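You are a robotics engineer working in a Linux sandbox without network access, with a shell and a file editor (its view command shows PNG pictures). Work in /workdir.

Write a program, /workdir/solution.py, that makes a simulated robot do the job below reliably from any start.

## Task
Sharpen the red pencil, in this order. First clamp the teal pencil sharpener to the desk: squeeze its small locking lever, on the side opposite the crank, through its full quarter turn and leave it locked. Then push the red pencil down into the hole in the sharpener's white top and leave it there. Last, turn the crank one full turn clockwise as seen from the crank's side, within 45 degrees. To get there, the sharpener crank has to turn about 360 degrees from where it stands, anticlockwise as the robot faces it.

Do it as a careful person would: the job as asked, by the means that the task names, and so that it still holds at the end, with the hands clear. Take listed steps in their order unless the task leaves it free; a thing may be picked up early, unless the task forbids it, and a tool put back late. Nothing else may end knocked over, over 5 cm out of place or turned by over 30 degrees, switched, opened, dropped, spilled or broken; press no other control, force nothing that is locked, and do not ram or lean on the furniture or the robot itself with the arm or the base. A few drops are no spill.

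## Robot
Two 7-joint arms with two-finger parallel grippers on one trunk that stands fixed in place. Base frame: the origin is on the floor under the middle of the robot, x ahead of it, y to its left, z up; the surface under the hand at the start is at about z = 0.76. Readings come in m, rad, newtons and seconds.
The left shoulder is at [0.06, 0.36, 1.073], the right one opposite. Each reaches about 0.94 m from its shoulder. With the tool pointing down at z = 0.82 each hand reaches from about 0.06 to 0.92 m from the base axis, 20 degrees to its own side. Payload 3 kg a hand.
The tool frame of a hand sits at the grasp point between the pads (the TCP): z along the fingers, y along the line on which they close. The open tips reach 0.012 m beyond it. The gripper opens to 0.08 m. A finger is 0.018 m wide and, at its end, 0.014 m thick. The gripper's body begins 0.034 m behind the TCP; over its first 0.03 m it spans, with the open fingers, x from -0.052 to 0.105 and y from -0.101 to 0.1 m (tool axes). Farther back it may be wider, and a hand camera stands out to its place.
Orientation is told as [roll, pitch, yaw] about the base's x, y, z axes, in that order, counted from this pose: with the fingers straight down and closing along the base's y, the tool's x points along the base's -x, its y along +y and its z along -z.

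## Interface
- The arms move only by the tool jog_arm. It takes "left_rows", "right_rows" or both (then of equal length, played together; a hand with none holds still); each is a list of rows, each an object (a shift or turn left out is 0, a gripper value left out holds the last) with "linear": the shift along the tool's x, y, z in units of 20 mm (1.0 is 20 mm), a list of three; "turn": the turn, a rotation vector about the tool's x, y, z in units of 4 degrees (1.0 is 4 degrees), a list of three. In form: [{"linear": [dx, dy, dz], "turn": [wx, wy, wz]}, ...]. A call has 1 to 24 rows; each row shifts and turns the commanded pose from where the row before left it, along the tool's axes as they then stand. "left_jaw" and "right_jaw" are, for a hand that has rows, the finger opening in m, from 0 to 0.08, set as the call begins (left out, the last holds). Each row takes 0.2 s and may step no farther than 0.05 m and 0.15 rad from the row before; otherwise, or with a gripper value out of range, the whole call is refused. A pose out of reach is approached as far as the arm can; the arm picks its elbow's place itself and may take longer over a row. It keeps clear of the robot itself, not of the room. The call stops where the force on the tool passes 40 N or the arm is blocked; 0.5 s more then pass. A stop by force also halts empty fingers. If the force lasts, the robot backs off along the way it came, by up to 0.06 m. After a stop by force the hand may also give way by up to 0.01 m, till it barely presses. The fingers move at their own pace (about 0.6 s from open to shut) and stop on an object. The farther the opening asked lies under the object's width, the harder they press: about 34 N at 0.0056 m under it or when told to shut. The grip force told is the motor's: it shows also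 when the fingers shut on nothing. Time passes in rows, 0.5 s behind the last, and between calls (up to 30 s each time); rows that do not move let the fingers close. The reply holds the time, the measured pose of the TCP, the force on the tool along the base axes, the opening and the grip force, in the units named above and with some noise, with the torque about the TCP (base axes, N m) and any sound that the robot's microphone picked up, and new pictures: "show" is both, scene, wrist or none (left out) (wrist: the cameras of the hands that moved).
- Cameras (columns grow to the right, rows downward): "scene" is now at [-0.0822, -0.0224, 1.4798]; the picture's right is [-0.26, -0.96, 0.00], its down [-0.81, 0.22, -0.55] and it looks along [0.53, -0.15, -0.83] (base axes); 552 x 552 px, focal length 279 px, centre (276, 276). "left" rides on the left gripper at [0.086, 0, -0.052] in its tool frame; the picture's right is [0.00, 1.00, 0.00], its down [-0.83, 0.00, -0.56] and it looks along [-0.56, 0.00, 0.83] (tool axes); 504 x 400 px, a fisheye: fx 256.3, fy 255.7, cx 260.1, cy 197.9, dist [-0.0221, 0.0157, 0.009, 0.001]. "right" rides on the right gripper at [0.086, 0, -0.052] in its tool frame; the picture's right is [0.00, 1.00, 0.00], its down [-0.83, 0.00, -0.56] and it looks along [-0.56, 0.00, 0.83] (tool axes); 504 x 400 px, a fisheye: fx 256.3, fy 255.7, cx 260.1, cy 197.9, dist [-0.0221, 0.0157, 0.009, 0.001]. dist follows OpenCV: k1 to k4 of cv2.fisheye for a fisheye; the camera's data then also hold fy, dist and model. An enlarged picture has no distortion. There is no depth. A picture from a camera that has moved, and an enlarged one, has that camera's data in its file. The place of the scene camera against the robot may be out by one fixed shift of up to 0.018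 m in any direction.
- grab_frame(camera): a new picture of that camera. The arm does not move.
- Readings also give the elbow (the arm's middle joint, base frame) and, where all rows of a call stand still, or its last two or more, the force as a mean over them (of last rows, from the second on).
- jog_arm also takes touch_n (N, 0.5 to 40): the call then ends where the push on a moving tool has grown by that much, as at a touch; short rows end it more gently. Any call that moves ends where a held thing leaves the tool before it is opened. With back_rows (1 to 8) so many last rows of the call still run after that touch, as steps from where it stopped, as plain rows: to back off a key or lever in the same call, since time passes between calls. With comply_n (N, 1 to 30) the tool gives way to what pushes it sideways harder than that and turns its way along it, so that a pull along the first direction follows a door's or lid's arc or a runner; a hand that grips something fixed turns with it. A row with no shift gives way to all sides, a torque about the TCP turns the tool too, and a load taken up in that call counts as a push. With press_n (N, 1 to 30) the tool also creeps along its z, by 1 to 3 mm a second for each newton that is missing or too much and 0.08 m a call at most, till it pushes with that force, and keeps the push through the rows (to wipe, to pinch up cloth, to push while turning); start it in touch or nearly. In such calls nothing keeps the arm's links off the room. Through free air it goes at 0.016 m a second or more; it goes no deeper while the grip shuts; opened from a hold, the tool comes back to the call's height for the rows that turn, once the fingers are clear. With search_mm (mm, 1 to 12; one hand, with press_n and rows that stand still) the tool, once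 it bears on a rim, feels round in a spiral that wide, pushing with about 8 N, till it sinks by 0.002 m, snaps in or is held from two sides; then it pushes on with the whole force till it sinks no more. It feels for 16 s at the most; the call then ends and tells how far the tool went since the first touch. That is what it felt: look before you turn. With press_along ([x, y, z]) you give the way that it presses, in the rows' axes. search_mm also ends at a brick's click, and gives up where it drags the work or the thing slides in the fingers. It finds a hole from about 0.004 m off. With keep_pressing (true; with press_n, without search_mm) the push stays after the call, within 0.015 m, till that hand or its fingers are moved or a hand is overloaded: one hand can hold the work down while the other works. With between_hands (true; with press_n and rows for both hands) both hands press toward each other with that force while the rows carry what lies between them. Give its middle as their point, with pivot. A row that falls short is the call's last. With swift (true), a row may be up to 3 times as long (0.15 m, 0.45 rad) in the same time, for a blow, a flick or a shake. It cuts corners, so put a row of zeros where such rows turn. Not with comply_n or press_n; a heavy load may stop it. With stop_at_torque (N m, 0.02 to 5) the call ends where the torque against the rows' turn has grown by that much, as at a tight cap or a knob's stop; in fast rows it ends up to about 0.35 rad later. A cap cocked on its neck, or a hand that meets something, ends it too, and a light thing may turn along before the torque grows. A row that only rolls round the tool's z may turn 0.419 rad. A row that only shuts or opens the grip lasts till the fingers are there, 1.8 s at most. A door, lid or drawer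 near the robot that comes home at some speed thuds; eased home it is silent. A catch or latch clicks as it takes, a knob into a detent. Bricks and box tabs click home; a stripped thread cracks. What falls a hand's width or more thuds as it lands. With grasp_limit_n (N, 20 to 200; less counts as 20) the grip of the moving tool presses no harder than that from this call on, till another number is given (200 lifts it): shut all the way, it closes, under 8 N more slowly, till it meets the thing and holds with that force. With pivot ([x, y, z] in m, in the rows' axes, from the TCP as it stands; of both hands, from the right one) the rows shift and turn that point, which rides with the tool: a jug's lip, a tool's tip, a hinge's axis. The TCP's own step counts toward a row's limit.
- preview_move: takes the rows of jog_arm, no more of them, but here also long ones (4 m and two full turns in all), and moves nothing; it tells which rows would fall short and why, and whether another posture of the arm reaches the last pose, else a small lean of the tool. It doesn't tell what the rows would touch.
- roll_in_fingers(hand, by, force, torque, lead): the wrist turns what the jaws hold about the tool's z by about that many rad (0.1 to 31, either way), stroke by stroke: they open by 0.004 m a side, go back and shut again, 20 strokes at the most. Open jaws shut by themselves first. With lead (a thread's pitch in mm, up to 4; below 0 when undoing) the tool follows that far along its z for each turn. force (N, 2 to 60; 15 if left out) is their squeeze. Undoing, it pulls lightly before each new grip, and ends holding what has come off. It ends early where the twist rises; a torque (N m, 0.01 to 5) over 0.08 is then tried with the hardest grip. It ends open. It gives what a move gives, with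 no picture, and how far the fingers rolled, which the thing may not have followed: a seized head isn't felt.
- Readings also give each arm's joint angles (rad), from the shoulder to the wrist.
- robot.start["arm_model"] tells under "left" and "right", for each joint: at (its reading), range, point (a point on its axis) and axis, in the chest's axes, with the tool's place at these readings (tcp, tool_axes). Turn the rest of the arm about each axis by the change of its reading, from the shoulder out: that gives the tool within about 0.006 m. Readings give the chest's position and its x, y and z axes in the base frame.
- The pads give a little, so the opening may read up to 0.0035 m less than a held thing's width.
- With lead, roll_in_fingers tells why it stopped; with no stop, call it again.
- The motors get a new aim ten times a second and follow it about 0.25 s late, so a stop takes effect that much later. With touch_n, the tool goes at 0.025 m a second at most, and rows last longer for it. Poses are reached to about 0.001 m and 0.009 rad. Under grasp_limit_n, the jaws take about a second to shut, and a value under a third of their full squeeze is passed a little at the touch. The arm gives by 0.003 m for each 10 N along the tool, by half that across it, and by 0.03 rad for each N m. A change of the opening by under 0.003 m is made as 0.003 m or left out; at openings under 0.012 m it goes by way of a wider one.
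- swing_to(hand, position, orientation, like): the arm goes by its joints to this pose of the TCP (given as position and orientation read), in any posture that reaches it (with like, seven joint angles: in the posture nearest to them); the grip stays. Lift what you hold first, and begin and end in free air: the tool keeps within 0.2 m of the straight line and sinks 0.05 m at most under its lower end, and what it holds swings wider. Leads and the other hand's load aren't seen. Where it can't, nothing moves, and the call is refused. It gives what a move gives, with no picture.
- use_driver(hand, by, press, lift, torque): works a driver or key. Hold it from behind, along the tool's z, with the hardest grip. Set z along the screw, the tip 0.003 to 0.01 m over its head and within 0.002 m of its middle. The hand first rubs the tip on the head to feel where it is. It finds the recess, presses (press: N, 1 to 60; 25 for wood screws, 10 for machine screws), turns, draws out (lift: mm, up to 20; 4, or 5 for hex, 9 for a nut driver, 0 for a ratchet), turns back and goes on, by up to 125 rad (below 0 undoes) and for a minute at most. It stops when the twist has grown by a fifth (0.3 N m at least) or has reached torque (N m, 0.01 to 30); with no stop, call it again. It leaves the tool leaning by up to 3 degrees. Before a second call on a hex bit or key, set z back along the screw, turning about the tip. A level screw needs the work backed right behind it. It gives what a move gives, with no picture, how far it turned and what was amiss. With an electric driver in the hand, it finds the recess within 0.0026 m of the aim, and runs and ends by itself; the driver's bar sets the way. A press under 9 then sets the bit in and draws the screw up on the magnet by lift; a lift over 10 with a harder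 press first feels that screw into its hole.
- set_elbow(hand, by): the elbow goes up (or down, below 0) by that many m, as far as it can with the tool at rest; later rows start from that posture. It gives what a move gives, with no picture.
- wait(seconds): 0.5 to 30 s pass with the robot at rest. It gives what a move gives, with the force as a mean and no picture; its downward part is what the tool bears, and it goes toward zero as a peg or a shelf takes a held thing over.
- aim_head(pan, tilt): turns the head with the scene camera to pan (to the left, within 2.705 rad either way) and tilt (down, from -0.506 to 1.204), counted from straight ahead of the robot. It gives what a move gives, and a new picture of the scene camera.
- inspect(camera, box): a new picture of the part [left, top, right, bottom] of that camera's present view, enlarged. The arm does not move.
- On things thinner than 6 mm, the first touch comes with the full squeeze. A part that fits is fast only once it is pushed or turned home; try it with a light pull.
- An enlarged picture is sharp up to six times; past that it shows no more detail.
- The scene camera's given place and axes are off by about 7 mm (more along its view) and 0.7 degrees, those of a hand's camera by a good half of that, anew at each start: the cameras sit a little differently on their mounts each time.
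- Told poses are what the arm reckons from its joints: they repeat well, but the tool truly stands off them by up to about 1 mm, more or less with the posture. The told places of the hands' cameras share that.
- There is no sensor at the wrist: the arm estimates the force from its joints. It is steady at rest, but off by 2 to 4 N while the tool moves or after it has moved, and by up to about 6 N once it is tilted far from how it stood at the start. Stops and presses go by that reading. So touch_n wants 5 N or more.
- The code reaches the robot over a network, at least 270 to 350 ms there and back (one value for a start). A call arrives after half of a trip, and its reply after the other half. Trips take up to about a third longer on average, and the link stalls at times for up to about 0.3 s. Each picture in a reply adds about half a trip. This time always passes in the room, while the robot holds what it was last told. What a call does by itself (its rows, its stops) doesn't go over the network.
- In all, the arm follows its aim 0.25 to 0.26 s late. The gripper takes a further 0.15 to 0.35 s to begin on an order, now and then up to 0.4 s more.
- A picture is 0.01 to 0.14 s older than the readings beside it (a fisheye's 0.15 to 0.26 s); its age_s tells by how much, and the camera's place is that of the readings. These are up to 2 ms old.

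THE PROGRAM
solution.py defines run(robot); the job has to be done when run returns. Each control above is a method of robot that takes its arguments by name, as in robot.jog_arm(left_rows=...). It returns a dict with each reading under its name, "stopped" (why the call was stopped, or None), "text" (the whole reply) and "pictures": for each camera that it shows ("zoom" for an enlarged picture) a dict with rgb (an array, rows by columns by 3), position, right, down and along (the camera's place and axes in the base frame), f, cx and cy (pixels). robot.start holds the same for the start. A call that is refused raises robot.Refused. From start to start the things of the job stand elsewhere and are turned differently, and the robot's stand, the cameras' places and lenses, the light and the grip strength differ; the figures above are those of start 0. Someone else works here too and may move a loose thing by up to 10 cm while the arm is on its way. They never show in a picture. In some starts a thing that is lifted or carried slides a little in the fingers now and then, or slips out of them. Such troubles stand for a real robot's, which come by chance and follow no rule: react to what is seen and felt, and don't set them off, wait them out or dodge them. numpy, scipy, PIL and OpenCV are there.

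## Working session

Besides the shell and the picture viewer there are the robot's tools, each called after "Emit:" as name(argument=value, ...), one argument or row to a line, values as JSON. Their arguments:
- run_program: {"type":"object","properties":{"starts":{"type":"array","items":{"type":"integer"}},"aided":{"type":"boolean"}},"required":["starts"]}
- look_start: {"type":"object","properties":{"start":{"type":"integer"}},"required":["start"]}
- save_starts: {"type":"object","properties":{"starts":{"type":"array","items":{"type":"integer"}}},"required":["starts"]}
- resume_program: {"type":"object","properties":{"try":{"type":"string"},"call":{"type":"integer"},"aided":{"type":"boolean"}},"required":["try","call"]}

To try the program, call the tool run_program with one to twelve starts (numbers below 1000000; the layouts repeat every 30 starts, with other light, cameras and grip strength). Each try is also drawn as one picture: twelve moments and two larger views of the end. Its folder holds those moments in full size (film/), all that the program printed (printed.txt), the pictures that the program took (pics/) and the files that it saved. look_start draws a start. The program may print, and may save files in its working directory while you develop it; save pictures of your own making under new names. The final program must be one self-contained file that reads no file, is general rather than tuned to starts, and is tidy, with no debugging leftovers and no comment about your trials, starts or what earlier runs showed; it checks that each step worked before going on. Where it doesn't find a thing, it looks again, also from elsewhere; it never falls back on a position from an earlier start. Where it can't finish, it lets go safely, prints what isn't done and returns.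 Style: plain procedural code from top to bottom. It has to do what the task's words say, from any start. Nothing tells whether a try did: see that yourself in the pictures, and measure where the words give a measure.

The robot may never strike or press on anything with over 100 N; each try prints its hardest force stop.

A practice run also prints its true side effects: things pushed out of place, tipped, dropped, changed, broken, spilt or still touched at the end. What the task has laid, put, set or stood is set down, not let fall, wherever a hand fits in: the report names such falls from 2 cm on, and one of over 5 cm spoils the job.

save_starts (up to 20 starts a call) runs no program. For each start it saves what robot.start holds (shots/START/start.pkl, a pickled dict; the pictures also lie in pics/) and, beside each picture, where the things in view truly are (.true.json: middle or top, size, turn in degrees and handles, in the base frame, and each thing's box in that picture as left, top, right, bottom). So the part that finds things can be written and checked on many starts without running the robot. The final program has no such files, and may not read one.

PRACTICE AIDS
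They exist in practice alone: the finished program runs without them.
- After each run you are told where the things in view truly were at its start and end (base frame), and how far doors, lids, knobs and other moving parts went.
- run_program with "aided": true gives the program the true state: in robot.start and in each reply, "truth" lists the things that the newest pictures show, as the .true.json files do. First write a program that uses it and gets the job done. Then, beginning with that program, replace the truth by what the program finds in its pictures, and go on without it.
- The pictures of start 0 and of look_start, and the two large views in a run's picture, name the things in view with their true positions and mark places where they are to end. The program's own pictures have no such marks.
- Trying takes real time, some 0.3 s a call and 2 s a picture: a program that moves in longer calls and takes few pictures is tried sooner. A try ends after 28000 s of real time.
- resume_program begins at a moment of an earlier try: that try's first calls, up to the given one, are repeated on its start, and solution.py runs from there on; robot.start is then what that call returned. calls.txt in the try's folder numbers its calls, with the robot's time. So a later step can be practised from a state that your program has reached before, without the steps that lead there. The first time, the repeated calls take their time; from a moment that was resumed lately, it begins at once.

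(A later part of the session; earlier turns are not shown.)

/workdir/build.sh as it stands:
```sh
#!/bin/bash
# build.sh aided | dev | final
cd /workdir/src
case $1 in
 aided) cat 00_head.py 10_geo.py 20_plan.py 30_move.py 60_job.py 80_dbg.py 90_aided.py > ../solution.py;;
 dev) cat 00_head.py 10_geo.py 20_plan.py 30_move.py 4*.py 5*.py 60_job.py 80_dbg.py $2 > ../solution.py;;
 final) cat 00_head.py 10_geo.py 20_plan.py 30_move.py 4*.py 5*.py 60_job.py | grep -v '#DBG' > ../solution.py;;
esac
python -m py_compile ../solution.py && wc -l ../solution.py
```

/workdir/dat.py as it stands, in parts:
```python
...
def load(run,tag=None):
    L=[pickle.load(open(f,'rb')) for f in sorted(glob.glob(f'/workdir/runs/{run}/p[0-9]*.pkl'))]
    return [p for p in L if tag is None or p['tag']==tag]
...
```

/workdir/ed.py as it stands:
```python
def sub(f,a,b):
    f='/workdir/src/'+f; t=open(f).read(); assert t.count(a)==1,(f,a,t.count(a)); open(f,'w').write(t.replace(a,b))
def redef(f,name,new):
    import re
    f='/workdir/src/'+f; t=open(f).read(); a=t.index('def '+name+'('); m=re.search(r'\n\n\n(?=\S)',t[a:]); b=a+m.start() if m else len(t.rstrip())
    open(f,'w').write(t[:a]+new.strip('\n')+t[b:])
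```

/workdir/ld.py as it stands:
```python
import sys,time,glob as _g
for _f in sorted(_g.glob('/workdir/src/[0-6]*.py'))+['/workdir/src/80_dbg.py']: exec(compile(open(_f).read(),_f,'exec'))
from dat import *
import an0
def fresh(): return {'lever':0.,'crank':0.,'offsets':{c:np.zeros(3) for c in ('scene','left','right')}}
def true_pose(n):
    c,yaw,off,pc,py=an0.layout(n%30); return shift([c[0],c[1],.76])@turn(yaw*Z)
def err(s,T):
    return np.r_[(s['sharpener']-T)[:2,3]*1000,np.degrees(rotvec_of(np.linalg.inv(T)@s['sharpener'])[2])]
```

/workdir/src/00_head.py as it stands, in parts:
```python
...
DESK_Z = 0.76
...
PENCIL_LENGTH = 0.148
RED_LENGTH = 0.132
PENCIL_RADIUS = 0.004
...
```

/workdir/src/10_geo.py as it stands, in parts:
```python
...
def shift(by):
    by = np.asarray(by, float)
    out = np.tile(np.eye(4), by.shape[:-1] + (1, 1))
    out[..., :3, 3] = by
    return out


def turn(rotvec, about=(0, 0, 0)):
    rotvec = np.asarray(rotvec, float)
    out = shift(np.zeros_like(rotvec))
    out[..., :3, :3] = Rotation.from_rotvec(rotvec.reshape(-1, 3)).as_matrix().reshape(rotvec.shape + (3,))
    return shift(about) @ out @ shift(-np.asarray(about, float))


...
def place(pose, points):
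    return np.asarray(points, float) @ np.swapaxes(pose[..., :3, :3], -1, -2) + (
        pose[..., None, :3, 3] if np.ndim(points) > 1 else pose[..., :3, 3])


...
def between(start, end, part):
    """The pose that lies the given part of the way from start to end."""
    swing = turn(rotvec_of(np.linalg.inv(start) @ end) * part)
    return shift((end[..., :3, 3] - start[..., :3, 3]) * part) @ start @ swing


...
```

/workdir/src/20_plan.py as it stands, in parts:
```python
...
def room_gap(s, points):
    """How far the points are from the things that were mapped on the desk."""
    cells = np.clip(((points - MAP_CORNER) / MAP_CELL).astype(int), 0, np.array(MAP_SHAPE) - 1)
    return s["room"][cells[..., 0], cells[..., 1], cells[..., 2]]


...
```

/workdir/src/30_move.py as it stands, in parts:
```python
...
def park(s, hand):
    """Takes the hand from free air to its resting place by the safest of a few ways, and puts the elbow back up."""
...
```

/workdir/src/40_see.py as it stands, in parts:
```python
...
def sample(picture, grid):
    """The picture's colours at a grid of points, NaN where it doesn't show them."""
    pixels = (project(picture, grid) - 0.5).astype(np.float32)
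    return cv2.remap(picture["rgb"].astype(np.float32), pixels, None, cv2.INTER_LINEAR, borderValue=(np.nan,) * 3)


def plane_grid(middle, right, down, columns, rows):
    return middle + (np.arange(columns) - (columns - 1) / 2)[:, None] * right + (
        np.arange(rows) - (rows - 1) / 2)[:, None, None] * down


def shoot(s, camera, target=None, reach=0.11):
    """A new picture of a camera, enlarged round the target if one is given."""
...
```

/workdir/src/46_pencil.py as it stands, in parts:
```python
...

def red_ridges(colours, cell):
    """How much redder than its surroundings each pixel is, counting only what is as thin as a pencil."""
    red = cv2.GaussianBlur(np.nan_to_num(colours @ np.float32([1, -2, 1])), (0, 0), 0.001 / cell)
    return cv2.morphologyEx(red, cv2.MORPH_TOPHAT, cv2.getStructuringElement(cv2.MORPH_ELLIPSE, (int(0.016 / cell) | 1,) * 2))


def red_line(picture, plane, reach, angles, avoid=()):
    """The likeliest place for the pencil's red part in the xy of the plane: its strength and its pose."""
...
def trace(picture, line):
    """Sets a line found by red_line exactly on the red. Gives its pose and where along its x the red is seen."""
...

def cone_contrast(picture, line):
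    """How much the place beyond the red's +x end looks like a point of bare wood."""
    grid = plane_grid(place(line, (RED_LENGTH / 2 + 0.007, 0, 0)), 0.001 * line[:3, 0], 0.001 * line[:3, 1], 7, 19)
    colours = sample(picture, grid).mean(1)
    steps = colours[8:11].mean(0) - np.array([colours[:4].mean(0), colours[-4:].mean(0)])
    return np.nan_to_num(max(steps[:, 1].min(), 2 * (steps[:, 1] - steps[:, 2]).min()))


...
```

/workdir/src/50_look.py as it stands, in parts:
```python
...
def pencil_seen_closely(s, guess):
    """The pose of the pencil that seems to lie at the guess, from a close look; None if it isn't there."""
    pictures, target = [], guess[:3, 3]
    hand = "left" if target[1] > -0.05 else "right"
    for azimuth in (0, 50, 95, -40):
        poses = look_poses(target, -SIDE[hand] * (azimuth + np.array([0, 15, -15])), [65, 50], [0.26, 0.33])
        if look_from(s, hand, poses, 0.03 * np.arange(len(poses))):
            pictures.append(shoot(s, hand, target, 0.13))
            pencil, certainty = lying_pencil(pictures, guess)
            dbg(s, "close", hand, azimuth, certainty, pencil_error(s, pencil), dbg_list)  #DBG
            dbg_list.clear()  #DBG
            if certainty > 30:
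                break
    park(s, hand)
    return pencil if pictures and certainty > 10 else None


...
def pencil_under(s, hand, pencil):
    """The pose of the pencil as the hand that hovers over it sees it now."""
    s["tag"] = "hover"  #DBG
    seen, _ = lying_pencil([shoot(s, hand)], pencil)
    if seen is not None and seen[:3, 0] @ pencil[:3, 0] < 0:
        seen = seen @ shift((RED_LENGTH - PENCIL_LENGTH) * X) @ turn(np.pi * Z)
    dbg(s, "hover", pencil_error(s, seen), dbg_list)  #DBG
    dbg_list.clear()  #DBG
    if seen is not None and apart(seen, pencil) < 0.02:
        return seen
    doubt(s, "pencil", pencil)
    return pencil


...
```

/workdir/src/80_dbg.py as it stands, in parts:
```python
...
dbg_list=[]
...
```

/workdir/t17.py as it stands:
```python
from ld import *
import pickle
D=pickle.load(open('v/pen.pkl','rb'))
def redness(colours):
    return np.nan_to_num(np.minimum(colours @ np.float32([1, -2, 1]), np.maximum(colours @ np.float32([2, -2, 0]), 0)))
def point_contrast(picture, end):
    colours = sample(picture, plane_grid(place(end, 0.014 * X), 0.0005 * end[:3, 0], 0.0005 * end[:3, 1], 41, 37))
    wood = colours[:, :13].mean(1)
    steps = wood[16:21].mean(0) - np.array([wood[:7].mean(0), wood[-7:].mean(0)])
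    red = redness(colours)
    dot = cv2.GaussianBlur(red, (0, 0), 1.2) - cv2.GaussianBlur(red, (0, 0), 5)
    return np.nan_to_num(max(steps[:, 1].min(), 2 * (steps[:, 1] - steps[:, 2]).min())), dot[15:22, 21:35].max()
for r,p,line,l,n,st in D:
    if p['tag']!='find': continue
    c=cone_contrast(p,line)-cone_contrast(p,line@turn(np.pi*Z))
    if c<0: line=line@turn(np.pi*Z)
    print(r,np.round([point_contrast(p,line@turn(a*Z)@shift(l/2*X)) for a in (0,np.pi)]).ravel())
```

```bash
cd /workdir && cat src/42_sharp.py; python t17.py
```

```text
def ray_depth(solid, pose, origin, rays):
    """How far along each ray it meets the solid that stands at the pose; inf where it doesn't."""
    middle, half, axis = solid
    start = (place(np.linalg.inv(pose), origin) - middle) / half
    ways = np.moveaxis((rays @ pose[:3, :3] + 1e-9) / half, -1, 0)
    spans = [(-start[k] / ways[k], 1 / np.abs(ways[k])) for k in range(3) if axis in (None, k)]
    if axis is not None:
        i, j = axis - 1, axis - 2
        square = ways[i] ** 2 + ways[j] ** 2
        centre = -(start[i] * ways[i] + start[j] * ways[j]) / square
        spans.append((centre, np.sqrt(np.maximum(centre ** 2 - (start[i] ** 2 + start[j] ** 2 - 1) / square, 0))))
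    near = np.maximum.reduce([centre - width for centre, width in spans])
    far = np.minimum.reduce([centre + width for centre, width in spans])
    return np.where((near < far) & (near > 0), near, np.inf)


def unhidden(picture, grid):
    """The picture's colours at a grid of points, NaN where one of the robot's hands is in the way."""
    step = 1 + len(grid) // 150
    rays = grid[step // 2::step, step // 2::step] - picture["position"]
    hidden = np.zeros(rays.shape[:2], bool)
    for hand, (tool, _, opening) in picture["arms"].items():
        for middle, half, axis in fingers(opening) + HAND[:2 if hand == picture["camera"] else None]:
            hidden |= ray_depth((middle, np.add(half, 0.005), axis), tool, picture["position"], rays) < 1
    colours = sample(picture, grid)
    colours[cv2.resize(hidden.astype(np.uint8), grid.shape[1::-1]) > 0] = np.nan
    return colours


# ---------------------------------------------------------------- seeing the sharpener

def colour_classes(colours):
    """For each pixel how teal, white and black it is, from -1 to 1; 0 where it isn't seen."""
    red, green, blue = np.moveaxis(colours, -1, 0)
    bright = colours.max(-1) + 10
    teal = np.minimum.reduce([(green - red - 12) / bright - 0.08, (green - blue) / bright + 0.16,
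                              (blue - green) / bright + 0.32, (green - red - 18) / 120]) / 0.1
    white = np.minimum((0.31 - np.ptp(colours, axis=-1) / bright) / 0.08, (bright - 115) / 30)
    black = np.minimum.reduce([(120 - bright) / 25, (blue - red + 22) / 10, -teal])
    return np.nan_to_num(np.clip(np.stack([teal, np.minimum(white, 0.6 - teal), black], -1), -1, 1)).astype(np.float32)


def patch_of(picture, pose, cell, slack):
    """The part of a picture round the sharpener, in cells of a given size at the sharpener's distance."""
    middle = place(pose, SHARPENER_MIDDLE)
    along = unit(middle - picture["position"])
    right = unit(np.cross(along, Z))
    steps = cell * np.array([right, np.cross(along, right)])
    margin = int(slack / cell)
    size = int(0.17 / cell) + 2 * margin
    grid = plane_grid(middle, *steps, size, size)
    return {"picture": picture, "classes": colour_classes(unhidden(picture, grid)), "middle": middle, "steps": steps,
            "rays": grid[margin:-margin, margin:-margin] - picture["position"], "margin": margin, "cell": cell}


def drawing(patch, pose, lever, crank):
    """Where the sharpener would show teal, white and black in the patch."""
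    parts = [(pose, solid, colour) for solid, colour in PAINTED]
    parts += [(pose @ turn(lever * X, LEVER_HUB), solid, colour) for solid, colour in ((TAB, WHITE), (STEM, STEEL))]
    parts += [(pose @ turn(-crank * X, CRANK_HUB), solid, colour) for solid, colour in ((HANDLE, WHITE), (WEB, STEEL))]
    depths = np.array([ray_depth(solid, at, patch["picture"]["position"], patch["rays"]) for at, solid, _ in parts])
    colours = np.array([colour for *_, colour in parts], np.float32)
    return colours[depths.argmin(0)] * np.isfinite(depths.min(0))[..., None]


def peak_of(values):
    """The place of the highest value, in fractions of a step."""
    best = int(np.clip(np.argmax(values), 1, len(values) - 2))
    before, here, after = values[best - 1:best + 2]
    return best + np.clip(0.5 * (after - before) / max(2 * here - before - after, 1e-9), -1, 1)


def match(patch, pose, lever, crank):
    """The area on which the drawing agrees with the patch where it fits best, and where its middle is then."""
    scores = cv2.matchTemplate(patch["classes"], drawing(patch, pose, lever, crank), cv2.TM_CCORR)
    scores = cv2.GaussianBlur(scores, (0, 0), 1)
    cells = np.array([peak_of(scores.max(0)), peak_of(scores.max(1))]) - patch["margin"]
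    return scores.max() * patch["cell"] ** 2, patch["middle"] + cells @ patch["steps"]


def best_angle(patches, angles, state):
    """The angle at which the sharpener's drawing fits best; state gives pose, lever and crank for an angle."""
    scores = [sum(match(patch, *state(angle))[0] for patch in patches) for angle in angles]
    return np.interp(peak_of(scores), range(len(angles)), angles)


def sighting(s, picture, slack):
    """How well the picture shows the sharpener near its place, 1 at best, and how far from that place."""
    patch = patch_of(corrected(picture, s["offsets"]), s["sharpener"], 0.001, slack)
    state = s["sharpener"], s["lever"], s["crank"]
    score, middle = match(patch, *state)
    inner = slice(patch["margin"], -patch["margin"])
    seen = (drawing(patch, *state).sum(-1) * patch["classes"][inner, inner].any(-1)).sum() * patch["cell"] ** 2
    return score / max(seen, 0.002), middle - patch["middle"]


def fit_sharpener(s, pictures, cell, slack, spins, calibrate=False):
    """Moves the sharpener's pose to where the pictures show it.

    With calibrate, the offsets of the cameras from their told places are fitted too.
    """
    pose = s["sharpener"]
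    patches = [patch_of(corrected(picture, s["offsets"]), pose, cell, slack) for picture in pictures]
    pose = pose @ turn(best_angle(patches, spins * DEG, lambda spin: (pose @ turn(spin * Z), s["lever"], s["crank"])) * Z)
    sights = [unit(match(patch, pose, s["lever"], s["crank"])[1] - patch["picture"]["position"]) for patch in patches]

    def offsets_of(values):
        return {**s["offsets"], **dict(zip(SIDE, values[2:].reshape(-1, 3)))}

    def misses(values):
        middle = [*values[:2], DESK_Z + SHARPENER_MIDDLE[2]]
        off = [np.cross(middle - corrected(picture, offsets_of(values))["position"], sight)
               for picture, sight in zip(pictures, sights)]
        return np.concatenate(off + [0.1 * values[2:]])

    values = least_squares(misses, [*pose[:2, 3], *[0] * 6 * calibrate], loss="soft_l1", f_scale=0.002).x
    s["res"] = misses(values)[:3 * len(pictures)]  #DBG
    s["sharpener"], s["offsets"] = moved_to(pose, [*values[:2], DESK_Z]), offsets_of(values)


def fit_lever_and_crank(s, pictures):
    """Reads the lever's angle once it has been pushed, and the crank's within half a turn of where it is thought to be.

    Only small white things count, so that glare or paper is not taken for the tab or the handle.
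    """
    pose = s["sharpener"]
    patches = [patch_of(corrected(picture, s["offsets"]), pose, 0.0012, 0.003) for picture in pictures]
    for patch in patches:
        white = np.maximum(patch["classes"][..., 1], 0)
        patch["classes"][..., 1] = 2 * cv2.morphologyEx(white, cv2.MORPH_TOPHAT, cv2.getStructuringElement(cv2.MORPH_ELLIPSE, (21, 21)))
    if s["lever"] != 0:
        s["lever"] = best_angle(patches, np.arange(-10, 101, 5) * DEG, lambda angle: (pose, angle, s["crank"]))
    for steps in (np.arange(-180, 181, 12), np.arange(-12, 13, 3)):
        s["crank"] = best_angle(patches, s["crank"] + steps * DEG, lambda angle: (pose, s["lever"], angle))


def spot_sharpener(s, pictures):
    """Finds the sharpener roughly, anywhere on the desk. False if the pictures don't show it."""
    grid = plane_grid(np.array([0.55, 0, DESK_Z + BODY[0][2]]), 0.005 * X, 0.005 * Y, 160, 240)
    teal = sum(np.maximum(colour_classes(unhidden(picture, grid))[..., 0], 0) for picture in pictures)
    teal = cv2.GaussianBlur(teal, (0, 0), 6)
    for _ in range(5):
        spot = grid[np.unravel_index(teal.argmax(), teal.shape)]
        teal[np.linalg.norm(grid - spot, axis=-1) < 0.08] = 0
        s["sharpener"] = shift([*spot[:2], DESK_Z])
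        fit_sharpener(s, pictures, 0.003, 0.04, np.arange(-15, 376, 15))
        fit_sharpener(s, pictures, 0.002, 0.015, np.arange(-20, 21, 5))
        dbg(s, "spot", s["sharpener"][:2, 3] * 1000, np.array([sighting(s, picture, 0.012)[0] for picture in pictures]))  #DBG
        if sum(sighting(s, picture, 0.012)[0] > 0.45 for picture in pictures) >= 2:
            return True
    return False


017_start2 [76. 64. -7.  1.]
017_start2 [100.  65. -11.   1.]
017_start2 [ 92.  62. -10.   2.]
017_start2 [73. 69. -7.  1.]
017_start2 [60. 61. -7.  2.]
017_start2 [81. 63. -8.  1.]
017_start29 [ 26.  47. -15.   1.]
017_start29 [59. 46.  4.  1.]
017_start4 [76. 45.  6.  3.]
018_start14 [ 22.  49. -12.   1.]
018_start2 [72. 61. -6.  1.]
018_start2 [102.  62.  -6.   1.]
018_start2 [73. 24. -6.  1.]
018_start8 [60. 19. -9.  2.]
024_start103 [35. 34. -0.  1.]
024_start111 [35. 33. -1.  0.]
024_start111 [33. 33.  0.  1.]
024_start117 [38. 26.  0.  3.]
024_start90 [ 36.  47. -15.   2.]
024_start90 [ 49.  44. -24.   2.]
024_start93 [26. 48. -1.  0.]
024_start93 [19. 41. -0.  2.]
024_start95 [81. 41.  0.  3.]
024_start96 [61. 43. -1.  1.]
030_start150 [ 22.  43. -13.   1.]
030_start150 [ 24.  45. -16.   2.]
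030_start151 [12. 42. -0.  1.]
030_start151 [41. 55. -4.  1.]
030_start151 [67. 43. -1.  2.]
030_start155 [79. 53.  0.  2.]
030_start157 [34. 35.  2.  1.]
030_start157 [61. 53.  0.  2.]
030_start159 [44. 35.  4.  2.]
030_start160 [62. 21. -3.  1.]
030_start162 [68. 19. -6.  3.]
030_start163 [ 18.  36. -23.   1.]
030_start165 [58. 60. -0.  2.]
030_start165 [ 1. 43. -3.  2.]
030_start165 [ 1. 43. -3.  1.]
030_start167 [123.  47.  -5.   2.]
030_start167 [48. 40. -1.  1.]
030_start167 [49. 41. -2.  1.]
```

```bash
cd /workdir && cp -r src src_old2 && cat > e3.py <<'EOF'
from ed import *
redef('46_pencil.py','red_ridges','''
def redness(colours):
    """High for red alone: not for the orange of wood, nor for blue."""
    return np.nan_to_num(np.minimum(colours @ np.float32([1, -2, 1]), np.maximum(colours @ np.float32([2, -2, 0]), 0)))


def red_ridges(colours, cell):
    """How much redder than its surroundings each pixel is, counting only what is as thin as a pencil."""
    red = cv2.GaussianBlur(redness(colours), (0, 0), 0.001 / cell)
    return cv2.morphologyEx(red, cv2.MORPH_TOPHAT, cv2.getStructuringElement(cv2.MORPH_ELLIPSE, (int(0.016 / cell) | 1,) * 2))
''')
redef('46_pencil.py','cone_contrast','''
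def lead_contrast(picture, end):
    """How plainly the red dot of a pencil's lead shows, a bare cone's length beyond this end of its red."""
    cell = 0.0005
    middle = place(end, (PENCIL_LENGTH - RED_LENGTH) * X)
    red = redness(sample(picture, plane_grid(middle, cell * end[:3, 0], cell * end[:3, 1], 41, 37)))
    return (cv2.GaussianBlur(red, (0, 0), 1.2) - cv2.GaussianBlur(red, (0, 0), 5))[15:22, 16:31].max()
''')
redef('46_pencil.py','lying_pencil','''
def lying_pencil(pictures, near, slack):
    """The pose of the pencil on the desk near a place, x toward its point, and how plain it is which end that is.

    The pose is None if no red line of the pencil's length, give or take the slack, is seen there.
    """
    lines, lead = [], 0
    for picture in pictures:
        line, red = trace(picture, red_line(picture, shift(near[:3, 3]), (0.13, 0.13), range(0, 180, 3))[1])
        dbg_list.append((len(red) * 0.5, np.ptp(red) * 1000 if len(red) else 0))  #DBG
        if len(red) > 200 and abs(np.ptp(red) - RED_LENGTH) < slack:
            line, to_end = line @ shift((red[0] + red[-1]) / 2 * X), shift(np.ptp(red) / 2 * X)
            if lines and line[:3, 0] @ lines[0][:3, 0] < 0:
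                line = line @ turn(np.pi * Z)
            lead += lead_contrast(picture, line @ to_end) - lead_contrast(picture, line @ turn(np.pi * Z) @ to_end)
            lines.append(line)
    dbg_list.append(float(lead))  #DBG
    if not lines:
        return None, 0
    line = between(lines[0], lines[-1], 0.5) @ turn(np.pi * (lead < 0) * Z)
    return line @ shift((PENCIL_LENGTH - RED_LENGTH) / 2 * X), abs(lead)
''')
sub('50_look.py','lying_pencil(pictures, guess)','lying_pencil(pictures, guess, 0.012)')
sub('50_look.py','lying_pencil([shoot(s, hand)], pencil)','lying_pencil([shoot(s, hand)], pencil, 0.022)')
sub('50_look.py','''            if certainty > 30:
                break
    park(s, hand)
    return pencil if pictures and certainty > 10 else None''','''            if certainty > 15:
                break
    park(s, hand)
    if pictures and certainty > 10 and room_gap(s, pencil[:3, 3] + 0.03 * Z) > 0.015:
        return pencil
    return None''')
EOF
python e3.py && cat > t18.py <<'EOF'
from ld import *
import pickle
D=pickle.load(open('v/pen.pkl','rb'))
for r,p,line,l,n,st in D:
    if p['tag']!='find': continue
    P,c=lying_pencil([p],line,0.012); print(r,round(float(c)),dbg_list[0]); dbg_list.clear()
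print('--- 165 all')
for p in load('030_start165'):
    if p['tag']=='find' and 'dist' not in p and p['camera']!='scene':
        a=p['along']; c=p['position']+a*(0.764-p['position'][2])/a[2]
        P,cc=lying_pencil([p],shift(c),0.012); print(p['time'],c[:2],None if P is None else P[:2,3],round(float(cc)),dbg_list); dbg_list.clear()
    elif p['tag']=='find':
        st,g=red_line(p, shift((0.55, 0, DESK_Z + PENCIL_RADIUS)), (0.4, 0.6), range(0, 180, 4)); print('guess',p['time'],p['camera'],st,g[:2,3])
EOF
python t18.py
```

```text
017_start2 64 (135.5, np.float64(135.0))
017_start2 64 (136.0, np.float64(135.5))
017_start2 61 (136.0, np.float64(135.5))
017_start2 69 (136.5, np.float64(136.0))
017_start2 59 (135.5, np.float64(135.0))
017_start2 60 (136.0, np.float64(135.5))
017_start29 47 (136.5, np.float64(136.0))
017_start29 45 (135.5, np.float64(135.0))
017_start4 44 (131.0, np.float64(130.5))
018_start14 47 (134.0, np.float64(133.5))
018_start2 61 (136.0, np.float64(135.5))
018_start2 62 (136.0, np.float64(135.5))
018_start2 23 (136.5, np.float64(136.0))
018_start8 17 (130.5, np.float64(130.0))
024_start103 32 (129.5, np.float64(129.0))
024_start111 33 (132.5, np.float64(132.0))
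024_start111 32 (132.5, np.float64(132.0))
024_start117 23 (135.5, np.float64(135.0))
024_start90 45 (132.5, np.float64(132.0))
024_start90 43 (132.5, np.float64(132.0))
024_start93 45 (133.5, np.float64(133.0))
024_start93 39 (133.5, np.float64(133.0))
024_start95 38 (134.0, np.float64(133.5))
024_start96 42 (129.5, np.float64(129.0))
030_start150 41 (137.0, np.float64(136.5))
030_start150 42 (137.0, np.float64(136.5))
030_start151 42 (128.5, np.float64(128.0))
030_start151 54 (129.5, np.float64(129.0))
030_start151 41 (128.5, np.float64(128.0))
030_start155 53 (135.0, np.float64(134.5))
030_start157 33 (129.5, np.float64(129.0))
030_start157 50 (129.5, np.float64(129.0))
030_start159 33 (131.5, np.float64(131.0))
030_start160 20 (130.5, np.float64(130.0))
030_start162 16 (135.0, np.float64(134.5))
030_start163 35 (131.0, np.float64(130.5))
030_start165 58 (130.5, np.float64(130.0))
030_start165 42 (131.0, np.float64(130.5))
030_start165 43 (130.5, np.float64(130.0))
030_start167 45 (132.0, np.float64(131.5))
030_start167 40 (132.0, np.float64(131.5))
030_start167 41 (132.0, np.float64(131.5))
--- 165 all
guess 226.5 scene 40.412403 [ 0.33 -0.22]
231.8 [ 0.33 -0.22] [ 0.33 -0.23] 58 [(130.5, np.float64(130.0)), -58.004817962646484]
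guess 270.2 scene 45.980305 [ 0.3  -0.27]
276.8 [ 0.3  -0.27] [ 0.3  -0.28] 40 [(131.0, np.float64(130.5)), -40.39974594116211]
guess 285.6 left 57.14206 [ 0.3  -0.28]
292.6 [ 0.45 -0.42] None 0 [(0.0, 0), 0.0]
296.8 [ 0.45 -0.42] None 0 [(0.0, 0), 0.0]
guess 333.8 scene 45.734386 [ 0.3  -0.27]
340.3 [ 0.3  -0.27] [ 0.3  -0.28] 42 [(131.0, np.float64(130.5)), -41.731502532958984]
guess 349.4 left 58.115322 [ 0.3  -0.28]
356.1 [ 0.45 -0.42] None 0 [(0.0, 0), 0.0]
guess 439.4 scene 46.605175 [ 0.3  -0.27]
guess 448.7 left 58.869713 [ 0.3  -0.28]
456.7 [0.42 0.47] [0.39 0.5 ] 14 [(124.0, np.float64(123.5)), -14.36648941040039]
459.7 [0.42 0.47] None 0 [(157.5, np.float64(166.5)), 0.0]
464.2 [0.42 0.47] None 0 [(0.0, 0), 0.0]
470.0 [0.43 0.47] None 0 [(151.5, np.float64(165.0)), 0.0]
guess 477.9 right 71.74328 [ 0.3  -0.27]
guess 487.9 scene 47.06036 [ 0.3  -0.27]
493.2 [ 0.94 -0.45] None 0 [(0.0, 0), 0.0]
496.2 [ 0.95 -0.45] None 0 [(97.5, np.float64(97.0)), 0.0]
500.7 [ 0.95 -0.45] None 0 [(99.0, np.float64(98.5)), 0.0]
guess 511.3 left 13.03796 [0.42 0.47]
519.4 [0.77 0.49] None 0 [(49.5, np.float64(91.0)), 0.0]
523.6 [0.77 0.49] None 0 [(50.0, np.float64(91.0)), 0.0]
526.7 [0.77 0.49] None 0 [(50.5, np.float64(91.5)), 0.0]
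532.4 [0.77 0.49] None 0 [(50.0, np.float64(91.0)), 0.0]
guess 542.2 right 13.6421385 [0.46 0.43]
551.2 [ 0.42 -0.2 ] None 0 [(92.0, np.float64(91.5)), 0.0]
555.4 [ 0.42 -0.2 ] None 0 [(80.5, np.float64(80.0)), 0.0]
558.6 [ 0.42 -0.21] None 0 [(91.5, np.float64(91.0)), 0.0]
564.4 [ 0.42 -0.2 ] None 0 [(105.0, np.float64(104.50000000000001)), 0.0]
guess 584.1 scene 46.293064 [ 0.3  -0.27]
guess 593.4 left 60.763123 [ 0.3  -0.28]
601.2 [0.42 0.48] [0.39 0.5 ] 15 [(123.0, np.float64(123.5)), -14.727359771728516]
604.2 [0.42 0.47] None 0 [(159.5, np.float64(167.5)), 0.0]
608.6 [0.42 0.47] None 0 [(0.0, 0), 0.0]
616.5 [0.42 0.47] None 0 [(152.5, np.float64(166.0)), 0.0]
guess 624.3 right 71.22625 [ 0.3  -0.27]
guess 634.2 scene 47.910515 [ 0.3  -0.27]
639.6 [ 0.94 -0.45] None 0 [(0.0, 0), 0.0]
642.5 [ 0.95 -0.45] None 0 [(100.5, np.float64(100.0)), 0.0]
646.9 [ 0.95 -0.45] None 0 [(103.0, np.float64(102.50000000000001)), 0.0]
guess 679.5 scene 46.860428 [ 0.3  -0.27]
guess 688.8 left 56.42201 [ 0.3  -0.28]
696.9 [0.43 0.47] None 0 [(118.5, np.float64(118.00000000000001)), 0.0]
699.9 [0.42 0.47] None 0 [(160.0, np.float64(166.0)), 0.0]
704.5 [0.42 0.47] None 0 [(0.0, 0), 0.0]
710.2 [0.42 0.47] None 0 [(151.5, np.float64(165.5)), 0.0]
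guess 718.0 right 68.798515 [ 0.3  -0.27]
725.9 [0.38 0.55] None 0 [(146.0, np.float64(161.5)), 0.0]
guess 729.5 scene 47.4105 [ 0.3  -0.27]
735.0 [ 0.95 -0.44] None 0 [(40.5, np.float64(40.0)), 0.0]
737.9 [ 0.94 -0.45] None 0 [(101.0, np.float64(100.5)), 0.0]
742.4 [ 0.95 -0.45] None 0 [(103.5, np.float64(103.00000000000001)), 0.0]
guess 753.0 left 11.93925 [ 0.85 -0.32]
761.2 [0.77 0.49] None 0 [(49.5, np.float64(90.5)), 0.0]
765.4 [0.77 0.49] None 0 [(50.0, np.float64(91.0)), 0.0]
768.6 [0.77 0.49] None 0 [(49.5, np.float64(91.0)), 0.0]
774.4 [0.77 0.49] None 0 [(49.0, np.float64(91.0)), 0.0]
guess 784.4 right 15.151108 [0.45 0.44]
793.5 [ 0.41 -0.21] None 0 [(97.5, np.float64(97.0)), 0.0]
797.6 [ 0.41 -0.21] None 0 [(89.5, np.float64(89.0)), 0.0]
800.9 [ 0.41 -0.21] None 0 [(99.0, np.float64(98.5)), 0.0]
806.7 [ 0.41 -0.21] None 0 [(114.5, np.float64(114.0)), 0.0]
guess 827.0 scene 46.872566 [ 0.3  -0.27]
guess 836.5 left 57.048294 [ 0.3  -0.28]
844.9 [0.43 0.47] None 0 [(137.5, np.float64(152.00000000000003)), 0.0]
847.9 [0.43 0.47] None 0 [(156.5, np.float64(166.5)), 0.0]
852.3 [0.42 0.47] None 0 [(0.0, 0), 0.0]
860.3 [0.43 0.47] None 0 [(149.5, np.float64(165.0)), 0.0]
guess 868.8 right 71.93917 [ 0.31 -0.27]
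878.3 [0.39 0.54] None 0 [(94.5, np.float64(113.5)), 0.0]
881.5 [0.39 0.54] None 0 [(147.5, np.float64(164.0)), 0.0]
guess 885.5 scene 47.27207 [ 0.3  -0.27]
890.9 [ 0.95 -0.45] None 0 [(0.0, 0), 0.0]
894.2 [ 0.95 -0.45] None 0 [(100.5, np.float64(100.0)), 0.0]
898.7 [ 0.95 -0.45] None 0 [(108.0, np.float64(107.5)), 0.0]
guess 909.3 left 13.400433 [0.42 0.47]
917.2 [0.77 0.49] None 0 [(49.5, np.float64(90.5)), 0.0]
921.4 [0.77 0.49] None 0 [(50.0, np.float64(91.0)), 0.0]
924.8 [0.77 0.49] None 0 [(51.0, np.float64(91.5)), 0.0]
930.6 [0.77 0.49] None 0 [(49.5, np.float64(91.0)), 0.0]
guess 940.2 right 15.541586 [0.44 0.45]
949.3 [ 0.4  -0.21] None 0 [(105.5, np.float64(105.00000000000001)), 0.0]
953.4 [ 0.4  -0.21] None 0 [(95.5, np.float64(95.0)), 0.0]
956.5 [ 0.4  -0.21] None 0 [(108.5, np.float64(108.0)), 0.0]
962.1 [ 0.4  -0.21] [ 0.32 -0.27] 1 [(123.0, np.float64(122.5)), 1.4257947206497192]
guess 982.1 scene 46.772293 [ 0.3  -0.27]
guess 991.5 left 58.396004 [ 0.3  -0.28]
999.8 [0.42 0.47] None 0 [(116.5, np.float64(116.0)), 0.0]
guess 1041.5 scene 47.19414 [ 0.3  -0.27]
guess 1050.9 left 59.107155 [ 0.3  -0.28]
1059.1 [0.43 0.47] None 0 [(140.0, np.float64(154.5)), 0.0]
1062.1 [0.43 0.47] None 0 [(156.0, np.float64(165.5)), 0.0]
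1066.6 [0.42 0.47] None 0 [(0.0, 0), 0.0]
1072.4 [0.43 0.47] None 0 [(150.5, np.float64(165.5)), 0.0]
guess 1080.0 right 71.6407 [ 0.3  -0.27]
guess 1091.4 scene 48.00424 [ 0.3  -0.27]
1096.6 [ 0.94 -0.45] None 0 [(0.0, 0), 0.0]
1099.6 [ 0.95 -0.45] None 0 [(95.5, np.float64(95.0)), 0.0]
1104.0 [ 0.95 -0.45] None 0 [(88.5, np.float64(88.00000000000001)), 0.0]
guess 1114.5 left 13.031181 [0.42 0.47]
1122.7 [0.77 0.49] None 0 [(49.5, np.float64(91.0)), 0.0]
1126.9 [0.77 0.49] None 0 [(50.0, np.float64(91.0)), 0.0]
1130.3 [0.77 0.49] None 0 [(51.0, np.float64(91.5)), 0.0]
1136.2 [0.77 0.49] None 0 [(50.5, np.float64(91.5)), 0.0]
guess 1146.0 right 14.568266 [0.44 0.46]
1156.8 [ 0.42 -0.21] None 0 [(86.0, np.float64(85.49999999999999)), 0.0]
1161.0 [ 0.42 -0.21] None 0 [(79.0, np.float64(78.5)), 0.0]
1164.1 [ 0.42 -0.21] None 0 [(89.5, np.float64(89.0)), 0.0]
1170.0 [ 0.42 -0.21] None 0 [(104.5, np.float64(104.00000000000001)), 0.0]
guess 1190.0 scene 46.86432 [ 0.3  -0.27]
guess 1199.5 left 59.819336 [ 0.3  -0.28]
1207.5 [0.42 0.47] None 0 [(117.5, np.float64(117.0)), 0.0]
1210.5 [0.42 0.47] None 0 [(156.0, np.float64(165.0)), 0.0]
1215.0 [0.42 0.47] None 0 [(0.0, 0), 0.0]
1220.8 [0.43 0.47] None 0 [(151.0, np.float64(165.0)), 0.0]
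guess 1230.4 right 70.07867 [ 0.3  -0.27]
1239.8 [0.39 0.54] None 0 [(95.0, np.float64(114.0)), 0.0]
1242.8 [0.39 0.54] None 0 [(148.0, np.float64(164.5)), 0.0]
guess 1246.7 scene 46.897663 [ 0.3  -0.27]
1252.2 [ 0.95 -0.45] None 0 [(0.0, 0), 0.0]
1255.2 [ 0.94 -0.45] None 0 [(98.0, np.float64(97.5)), 0.0]
1259.7 [ 0.95 -0.45] None 0 [(113.0, np.float64(112.49999999999999)), 0.0]
guess 1292.7 scene 47.579533 [ 0.3  -0.27]
guess 1302.1 left 60.17257 [ 0.3  -0.28]
1310.3 [0.42 0.47] None 0 [(116.5, np.float64(116.0)), 0.0]
1313.3 [0.42 0.47] None 0 [(157.5, np.float64(166.0)), 0.0]
1317.7 [0.42 0.47] None 0 [(0.0, 0), 0.0]
1323.6 [0.42 0.47] None 0 [(150.5, np.float64(166.0)), 0.0]
guess 1331.4 right 70.42471 [ 0.3  -0.27]
1339.2 [0.39 0.51] None 0 [(142.5, np.float64(164.5)), 0.0]
1342.2 [0.39 0.51] None 0 [(152.0, np.float64(166.5)), 0.0]
guess 1346.0 scene 47.64917 [ 0.3  -0.27]
1351.1 [ 0.95 -0.45] None 0 [(53.5, np.float64(55.00000000000001)), 0.0]
1354.2 [ 0.95 -0.45] None 0 [(99.5, np.float64(99.0)), 0.0]
1358.6 [ 0.95 -0.45] None 0 [(106.5, np.float64(106.00000000000001)), 0.0]
guess 1369.2 left 12.617658 [0.41 0.48]
1377.2 [0.77 0.49] None 0 [(50.0, np.float64(90.5)), 0.0]
1381.4 [0.77 0.49] None 0 [(49.5, np.float64(91.0)), 0.0]
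1384.6 [0.77 0.49] None 0 [(50.5, np.float64(91.5)), 0.0]
1390.4 [0.77 0.49] None 0 [(50.5, np.float64(91.0)), 0.0]
guess 1400.3 right 15.9338875 [0.46 0.43]
1409.4 [ 0.41 -0.21] None 0 [(95.0, np.float64(94.5)), 0.0]
1413.6 [ 0.41 -0.2 ] None 0 [(84.0, np.float64(83.5)), 0.0]
1416.8 [ 0.41 -0.21] None 0 [(96.5, np.float64(96.0)), 0.0]
1422.8 [ 0.41 -0.21] None 0 [(108.0, np.float64(107.5)), 0.0]
guess 1442.5 scene 47.65788 [ 0.3  -0.27]
guess 1451.8 left 59.398212 [ 0.3  -0.28]
1459.7 [0.42 0.47] None 0 [(117.5, np.float64(117.0)), 0.0]
guess 1504.5 scene 46.43765 [ 0.3  -0.27]
guess 1513.9 left 59.43709 [ 0.3  -0.28]
1520.9 [0.39 0.51] None 0 [(165.0, np.float64(164.5)), 0.0]
1523.9 [0.39 0.51] None 0 [(166.5, np.float64(166.0)), 0.0]
guess 1531.3 right 70.97877 [ 0.3  -0.27]
1539.1 [0.47 0.42] None 0 [(71.0, np.float64(70.5)), 0.0]
1543.3 [0.47 0.42] None 0 [(167.5, np.float64(167.0)), 0.0]
1546.5 [0.47 0.42] None 0 [(0.0, 0), 0.0]
1552.2 [0.47 0.42] None 0 [(165.5, np.float64(165.0)), 0.0]
guess 1556.4 scene 47.417706 [ 0.3  -0.27]
1561.5 [ 0.94 -0.45] None 0 [(0.0, 0), 0.0]
1564.5 [ 0.95 -0.45] None 0 [(99.0, np.float64(98.5)), 0.0]
1569.0 [ 0.95 -0.45] None 0 [(94.0, np.float64(96.0)), 0.0]
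guess 1579.5 left 19.230999 [0.41 0.48]
1587.6 [0.8  0.47] None 0 [(50.0, np.float64(90.5)), 0.0]
1591.7 [0.8  0.47] None 0 [(50.0, np.float64(91.0)), 0.0]
1594.9 [0.8  0.47] None 0 [(51.0, np.float64(91.5)), 0.0]
1600.6 [0.8  0.47] None 0 [(49.5, np.float64(90.5)), 0.0]
guess 1610.1 right 20.067926 [0.45 0.45]
1619.2 [ 0.42 -0.2 ] None 0 [(89.0, np.float64(88.5)), 0.0]
1623.4 [ 0.42 -0.2 ] None 0 [(79.0, np.float64(78.5)), 0.0]
1626.5 [ 0.42 -0.21] None 0 [(91.5, np.float64(91.0)), 0.0]
1632.3 [ 0.42 -0.2 ] None 0 [(105.0, np.float64(104.5)), 0.0]
guess 1652.1 scene 47.953484 [ 0.3  -0.27]
guess 1661.4 left 58.026443 [ 0.3  -0.28]
1668.0 [0.39 0.51] None 0 [(151.5, np.float64(165.0)), 0.0]
1671.1 [0.39 0.51] [0.4 0.5] 13 [(105.5, np.float64(120.5)), -12.646076202392578]
guess 1678.3 right 71.46661 [ 0.31 -0.27]
1686.2 [0.47 0.42] None 0 [(121.5, np.float64(161.0)), 0.0]
1690.3 [0.47 0.42] None 0 [(167.5, np.float64(167.0)), 0.0]
1693.5 [0.47 0.42] None 0 [(0.0, 0), 0.0]
1699.3 [0.47 0.42] None 0 [(136.5, np.float64(151.00000000000003)), 0.0]
guess 1705.1 scene 48.184727 [ 0.3  -0.27]
1710.2 [ 0.94 -0.45] None 0 [(0.0, 0), 0.0]
1713.1 [ 0.95 -0.45] None 0 [(101.5, np.float64(101.0)), 0.0]
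1717.5 [ 0.95 -0.45] None 0 [(115.0, np.float64(114.49999999999999)), 0.0]
guess 1750.5 scene 47.114864 [ 0.3  -0.27]
guess 1759.8 left 64.04838 [ 0.3  -0.28]
1767.8 [0.42 0.48] None 0 [(126.0, np.float64(144.00000000000003)), 0.0]
```

```bash
cd /workdir && ./build.sh dev && df -h /workdir | tail -1 && du -sh runs
```

```text
1414 ../solution.py
/dev/vda        252G  4.7G   77G   6% /
2.9G	runs
```

Emit:
run_program(
  starts=[165,182,183,184,186,188,191,194,196,198,199,200],
)

```text
start 165: the program ran to its end; ended at 468 s after 213 calls; force stops 0; side effects: none; picture: runs/031_start165/film.png
truly, at the start (base frame, m): suction lever middle [0.564, 0.142, 0.803], turned to 0.0 degrees (shut 0.0, open 90.0); coloured pencil middle [0.328, -0.231, 0.763], turned -167.0 degrees; sharpener hole top [0.606, 0.126, 0.845], turned 70.0 degrees; sharpener crank middle [0.655, 0.108, 0.851], turned to 0.0 degrees (shut 0.0, open 360.0); pencil sharpener middle [0.606, 0.126, 0.82], turned 70.0 degrees; scribbled card middle [0.6, 0.31, 0.76], its own corners [[0.544, 0.359, 0.76], [0.583, 0.238, 0.76], [0.656, 0.261, 0.76], [0.617, 0.382, 0.76]], 100% lying open; shavings tray middle [0.602, 0.116, 0.789], turned 70.0 degrees; rubber stamp middle [0.67, -0.22, 0.799], turned -78.0 degrees; dial middle [0.74, -0.11, 0.808], turned to 0.0 degrees (shut 0.0, open 355.0); reading timer middle [0.74, -0.11, 0.777], turned -90.0 degrees; the mystery of the old mill cover middle [0.462, 0.518, 0.804], turned to -0.0 degrees (shut 0.0, open 178.0); paperback book middle [0.462, 0.518, 0.799], turned -49.0 degrees; hattie and the kite cover middle [0.46, 0.516, 0.794], turned to -0.0 degrees (shut 0.0, open 178.0); paperback book middle [0.46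, 0.516, 0.787], turned -49.0 degrees; ink pad middle [0.734, -0.32, 0.767], turned 0.0 degrees; paperback book middle [0.46, 0.516, 0.778], turned -49.0 degrees
truly, at the end (base frame, m): suction lever middle [0.557, 0.122, 0.782], turned to 90.0 degrees (shut 0.0, open 90.0); coloured pencil middle [0.602, 0.13, 0.919], turned -40.0 degrees; sharpener hole top [0.606, 0.126, 0.845], turned 70.0 degrees; sharpener crank middle [0.654, 0.105, 0.85], turned to 353.3 degrees (shut 0.0, open 360.0); coloured pencil middle [0.38, -0.451, 0.763], turned 90.0 degrees; coloured pencil middle [0.45, -0.401, 0.763], turned 90.0 degrees; the mystery of the old mill cover middle [0.462, 0.518, 0.804], turned to -0.0 degrees (shut 0.0, open 178.0); paperback book middle [0.462, 0.518, 0.799], turned -49.0 degrees; hattie and the kite cover middle [0.46, 0.516, 0.794], turned to -0.0 degrees (shut 0.0, open 178.0); paperback book middle [0.46, 0.516, 0.787], turned -49.0 degrees; notepad middle [0.56, -0.44, 0.764], turned -88.0 degrees; paperback book middle [0.46, 0.516, 0.778], turned -49.0 degrees; felt board eraser middle [0.555, -0.56, 0.776], turned 8.0 degrees; paperback book middle [0.459, 0.515, 0.772], turned -48.0 degrees; the lilac summer cover middle [0.458, 0.514, 0.769], turned to -0.0 degrees (shut 0.0, open 178.0); paperback book middle [0.457, 0.514, 0.764], turned -49.0 degrees
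truly, parts that move: suction lever turns from 0 (shut) to 90 (open) degrees: 0 at the start, 0 to 90 on the way, 90 at the end; sharpener crank turns from 0 (shut) to 360 (open) degrees: 0 at the start, -4.5 to 353.4 on the way, 353.3 at the end; dial turns from 0 (shut) to 355 (open) degrees: 0 at the start, 0 to 0 on the way, 0 at the end; the mystery of the old mill cover turns from 0 (shut) to 178 (open) degrees: -0 at the start, -0 to -0 on the way, -0 at the end; hattie and the kite cover turns from 0 (shut) to 178 (open) degrees: -0 at the start, -0 to -0 on the way, -0 at the end; ink pad lid turns from 0 (shut) to 180 (open) degrees: 180 at the start, 180 to 180 on the way, 180 at the end; puzzle club cover turns from 0 (shut) to 178 (open) degrees: -0 at the start, -0 to -0 on the way, -0 at the end; the lilac summer cover turns from 0 (shut) to 178 (open) degrees: -0 at the start, -0 to -0 on the way, -0 at the end
Done: the sharpener is clamped, the pencil is in and the crank has made its turn.

start 182: the program ran to its end; ended at 442 s after 211 calls; force stops 0; side effects: none; picture: runs/031_start182/film.png
truly, at the start (base frame, m): suction lever middle [0.631, 0.045, 0.803], turned to 0.0 degrees (shut 0.0, open 90.0); coloured pencil middle [0.328, -0.179, 0.763], turned 156.0 degrees; sharpener hole top [0.637, 0.089, 0.845], turned 173.0 degrees; sharpener crank middle [0.644, 0.141, 0.851], turned to 0.0 degrees (shut 0.0, open 360.0); rubber stamp middle [0.67, -0.22, 0.799], turned -78.0 degrees; dial middle [0.74, -0.11, 0.808], turned to 0.0 degrees (shut 0.0, open 355.0); reading record card middle [0.56, -0.295, 0.76], turned -90.0 degrees; ink pad middle [0.734, -0.32, 0.767], turned 0.0 degrees; reading timer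 middle [0.74, -0.11, 0.777], turned -90.0 degrees; coin middle [0.68, -0.41, 0.761], turned 0.0 degrees; ink pad lid middle [0.81, -0.32, 0.772], turned to 180.0 degrees (shut 0.0, open 180.0); notepad middle [0.56, -0.44, 0.764], turned -88.0 degrees; coin middle [0.72, -0.435, 0.761], turned 30.0 degrees; music box lid middle [0.699, -0.55, 0.85], turned to -0.0 degrees (shut 0.0, open 100.0); coin middle [0.77, -0.43, 0.761], turned 60.0 degrees; pencil sharpener middle [0.637, 0.089, 0.82], turned 173.0 degrees
truly, at the end (base frame, m): suction lever middle [0.652, 0.042, 0.782], turned to 90.0 degrees (shut 0.0, open 90.0); coloured pencil middle [0.632, 0.088, 0.919], turned 10.0 degrees; sharpener hole top [0.637, 0.089, 0.845], turned 173.0 degrees; sharpener crank middle [0.648, 0.14, 0.85], turned to 349.0 degrees (shut 0.0, open 360.0); coloured pencil middle [0.38, -0.451, 0.763], turned 90.0 degrees; coloured pencil middle [0.45, -0.401, 0.763], turned 90.0 degrees; the mystery of the old mill cover middle [0.462, 0.518, 0.804], turned to -0.0 degrees (shut 0.0, open 178.0); paperback book middle [0.462, 0.518, 0.799], turned -49.0 degrees; hattie and the kite cover middle [0.46, 0.516, 0.794], turned to -0.0 degrees (shut 0.0, open 178.0); notepad middle [0.56, -0.44, 0.764], turned -88.0 degrees; paperback book middle [0.46, 0.516, 0.787], turned -49.0 degrees; paperback book middle [0.46, 0.516, 0.778], turned -49.0 degrees; felt board eraser middle [0.555, -0.56, 0.776], turned 8.0 degrees; paperback book middle [0.459, 0.515, 0.772], turned -48.0 degrees; the lilac summer cover middle [0.458, 0.514, 0.769], turned to -0.0 degrees (shut 0.0, open 178.0); paperback book middle [0.457, 0.514, 0.764], turned -49.0 degrees
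truly, parts that move: suction lever turns from 0 (shut) to 90 (open) degrees: 0 at the start, 0 to 90 on the way, 90 at the end; sharpener crank turns from 0 (shut) to 360 (open) degrees: 0 at the start, -0.4 to 349.2 on the way, 349 at the end; dial turns from 0 (shut) to 355 (open) degrees: 0 at the start, 0 to 0 on the way, 0 at the end; ink pad lid turns from 0 (shut) to 180 (open) degrees: 180 at the start, 180 to 180 on the way, 180 at the end; music box lid turns from 0 (shut) to 100 (open) degrees: -0 at the start, -0 to -0 on the way, -0 at the end; money box lid turns from 0 (shut) to 110 (open) degrees: -0 at the start, -0 to -0 on the way, -0 at the end; the mystery of the old mill cover turns from 0 (shut) to 178 (open) degrees: -0 at the start, -0 to -0 on the way, -0 at the end; hattie and the kite cover turns from 0 (shut) to 178 (open) degrees: -0 at the start, -0 to -0 on the way, -0 at the end
Done: the sharpener is clamped, the pencil is in and the crank has made its turn.

start 183: the program ran to its end; ended at 429 s after 205 calls; force stops 0; side effects: none; picture: runs/031_start183/film.png
truly, at the start (base frame, m): suction lever middle [0.627, -0.045, 0.803], turned to 0.0 degrees (shut 0.0, open 90.0); coloured pencil middle [0.39, 0.052, 0.763], turned -156.0 degrees; sharpener hole top [0.658, -0.013, 0.845], turned 136.0 degrees; sharpener crank middle [0.694, 0.024, 0.851], turned to 0.0 degrees (shut 0.0, open 360.0); scribbled card middle [0.65, 0.21, 0.76], its own corners [[0.594, 0.259, 0.76], [0.633, 0.138, 0.76], [0.706, 0.161, 0.76], [0.667, 0.282, 0.76]], 100% lying open; the mystery of the old mill cover middle [0.512, 0.418, 0.804], turned to -0.0 degrees (shut 0.0, open 178.0); paperback book middle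 [0.512, 0.418, 0.799], turned -49.0 degrees; hattie and the kite cover middle [0.51, 0.416, 0.794], turned to -0.0 degrees (shut 0.0, open 178.0); paperback book middle [0.51, 0.416, 0.787], turned -49.0 degrees; pencil sharpener middle [0.658, -0.013, 0.82], turned 136.0 degrees; paperback book middle [0.51, 0.416, 0.778], turned -49.0 degrees; puzzle club cover middle [0.509, 0.415, 0.775], turned to -0.0 degrees (shut 0.0, open 178.0); paperback book middle [0.509, 0.415, 0.772], turned -48.0 degrees; the lilac summer cover middle [0.508, 0.414, 0.769], turned to -0.0 degrees (shut 0.0, open 178.0); paperback book middle [0.507, 0.414, 0.764], turned -49.0 degrees; tied bunch of flowers middle [0.376, 0.608, 0.993], turned 0.0 degrees
truly, at the end (base frame, m): suction lever middle [0.642, -0.06, 0.782], turned to 90.0 degrees (shut 0.0, open 90.0); coloured pencil middle [0.663, -0.009, 0.919], turned -140.0 degrees; sharpener hole top [0.658, -0.013, 0.845], turned 135.0 degrees; sharpener crank middle [0.697, 0.021, 0.85], turned to 350.0 degrees (shut 0.0, open 360.0); tied bunch of flowers middle [0.376, 0.608, 0.993], turned 0.0 degrees; the mystery of the old mill cover middle [0.512, 0.418, 0.804], turned to -0.0 degrees (shut 0.0, open 178.0); paperback book middle [0.512, 0.418, 0.799], turned -49.0 degrees; hattie and the kite cover middle [0.51, 0.416, 0.794], turned to -0.0 degrees (shut 0.0, open 178.0); paperback book middle [0.51, 0.416, 0.787], turned -49.0 degrees; paperback book middle [0.51, 0.416, 0.778], turned -49.0 degrees; puzzle club cover middle [0.509, 0.415, 0.775], turned to -0.0 degrees (shut 0.0, open 178.0); coloured pencil middle [0.43, -0.551, 0.763], turned 90.0 degrees; paperback book middle [0.509, 0.415, 0.772], turned -48.0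 degrees; coloured pencil middle [0.5, -0.501, 0.763], turned 90.0 degrees; the lilac summer cover middle [0.508, 0.414, 0.769], turned to -0.0 degrees (shut 0.0, open 178.0); paperback book middle [0.507, 0.414, 0.764], turned -49.0 degrees
truly, parts that move: suction lever turns from 0 (shut) to 90 (open) degrees: 0 at the start, 0 to 90 on the way, 90 at the end; sharpener crank turns from 0 (shut) to 360 (open) degrees: 0 at the start, -1.7 to 350.2 on the way, 350 at the end; the mystery of the old mill cover turns from 0 (shut) to 178 (open) degrees: -0 at the start, -0 to -0 on the way, -0 at the end; hattie and the kite cover turns from 0 (shut) to 178 (open) degrees: -0 at the start, -0 to -0 on the way, -0 at the end; puzzle club cover turns from 0 (shut) to 178 (open) degrees: -0 at the start, -0 to -0 on the way, -0 at the end; the lilac summer cover turns from 0 (shut) to 178 (open) degrees: -0 at the start, -0 to -0 on the way, -0 at the end; dial turns from 0 (shut) to 355 (open) degrees: 0 at the start, 0 to 0 on the way, 0 at the end; desk lamp switch slides from 0 (shut) to 2 (open) mm: -0 at the start, -0 to -0 on the way, -0 at the end
Done: the sharpener is clamped, the pencil is in and the crank has made its turn.

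start 184: the program ran to its end; ended at 487 s after 216 calls; force stops 0; side effects: none; picture: runs/031_start184/film.png
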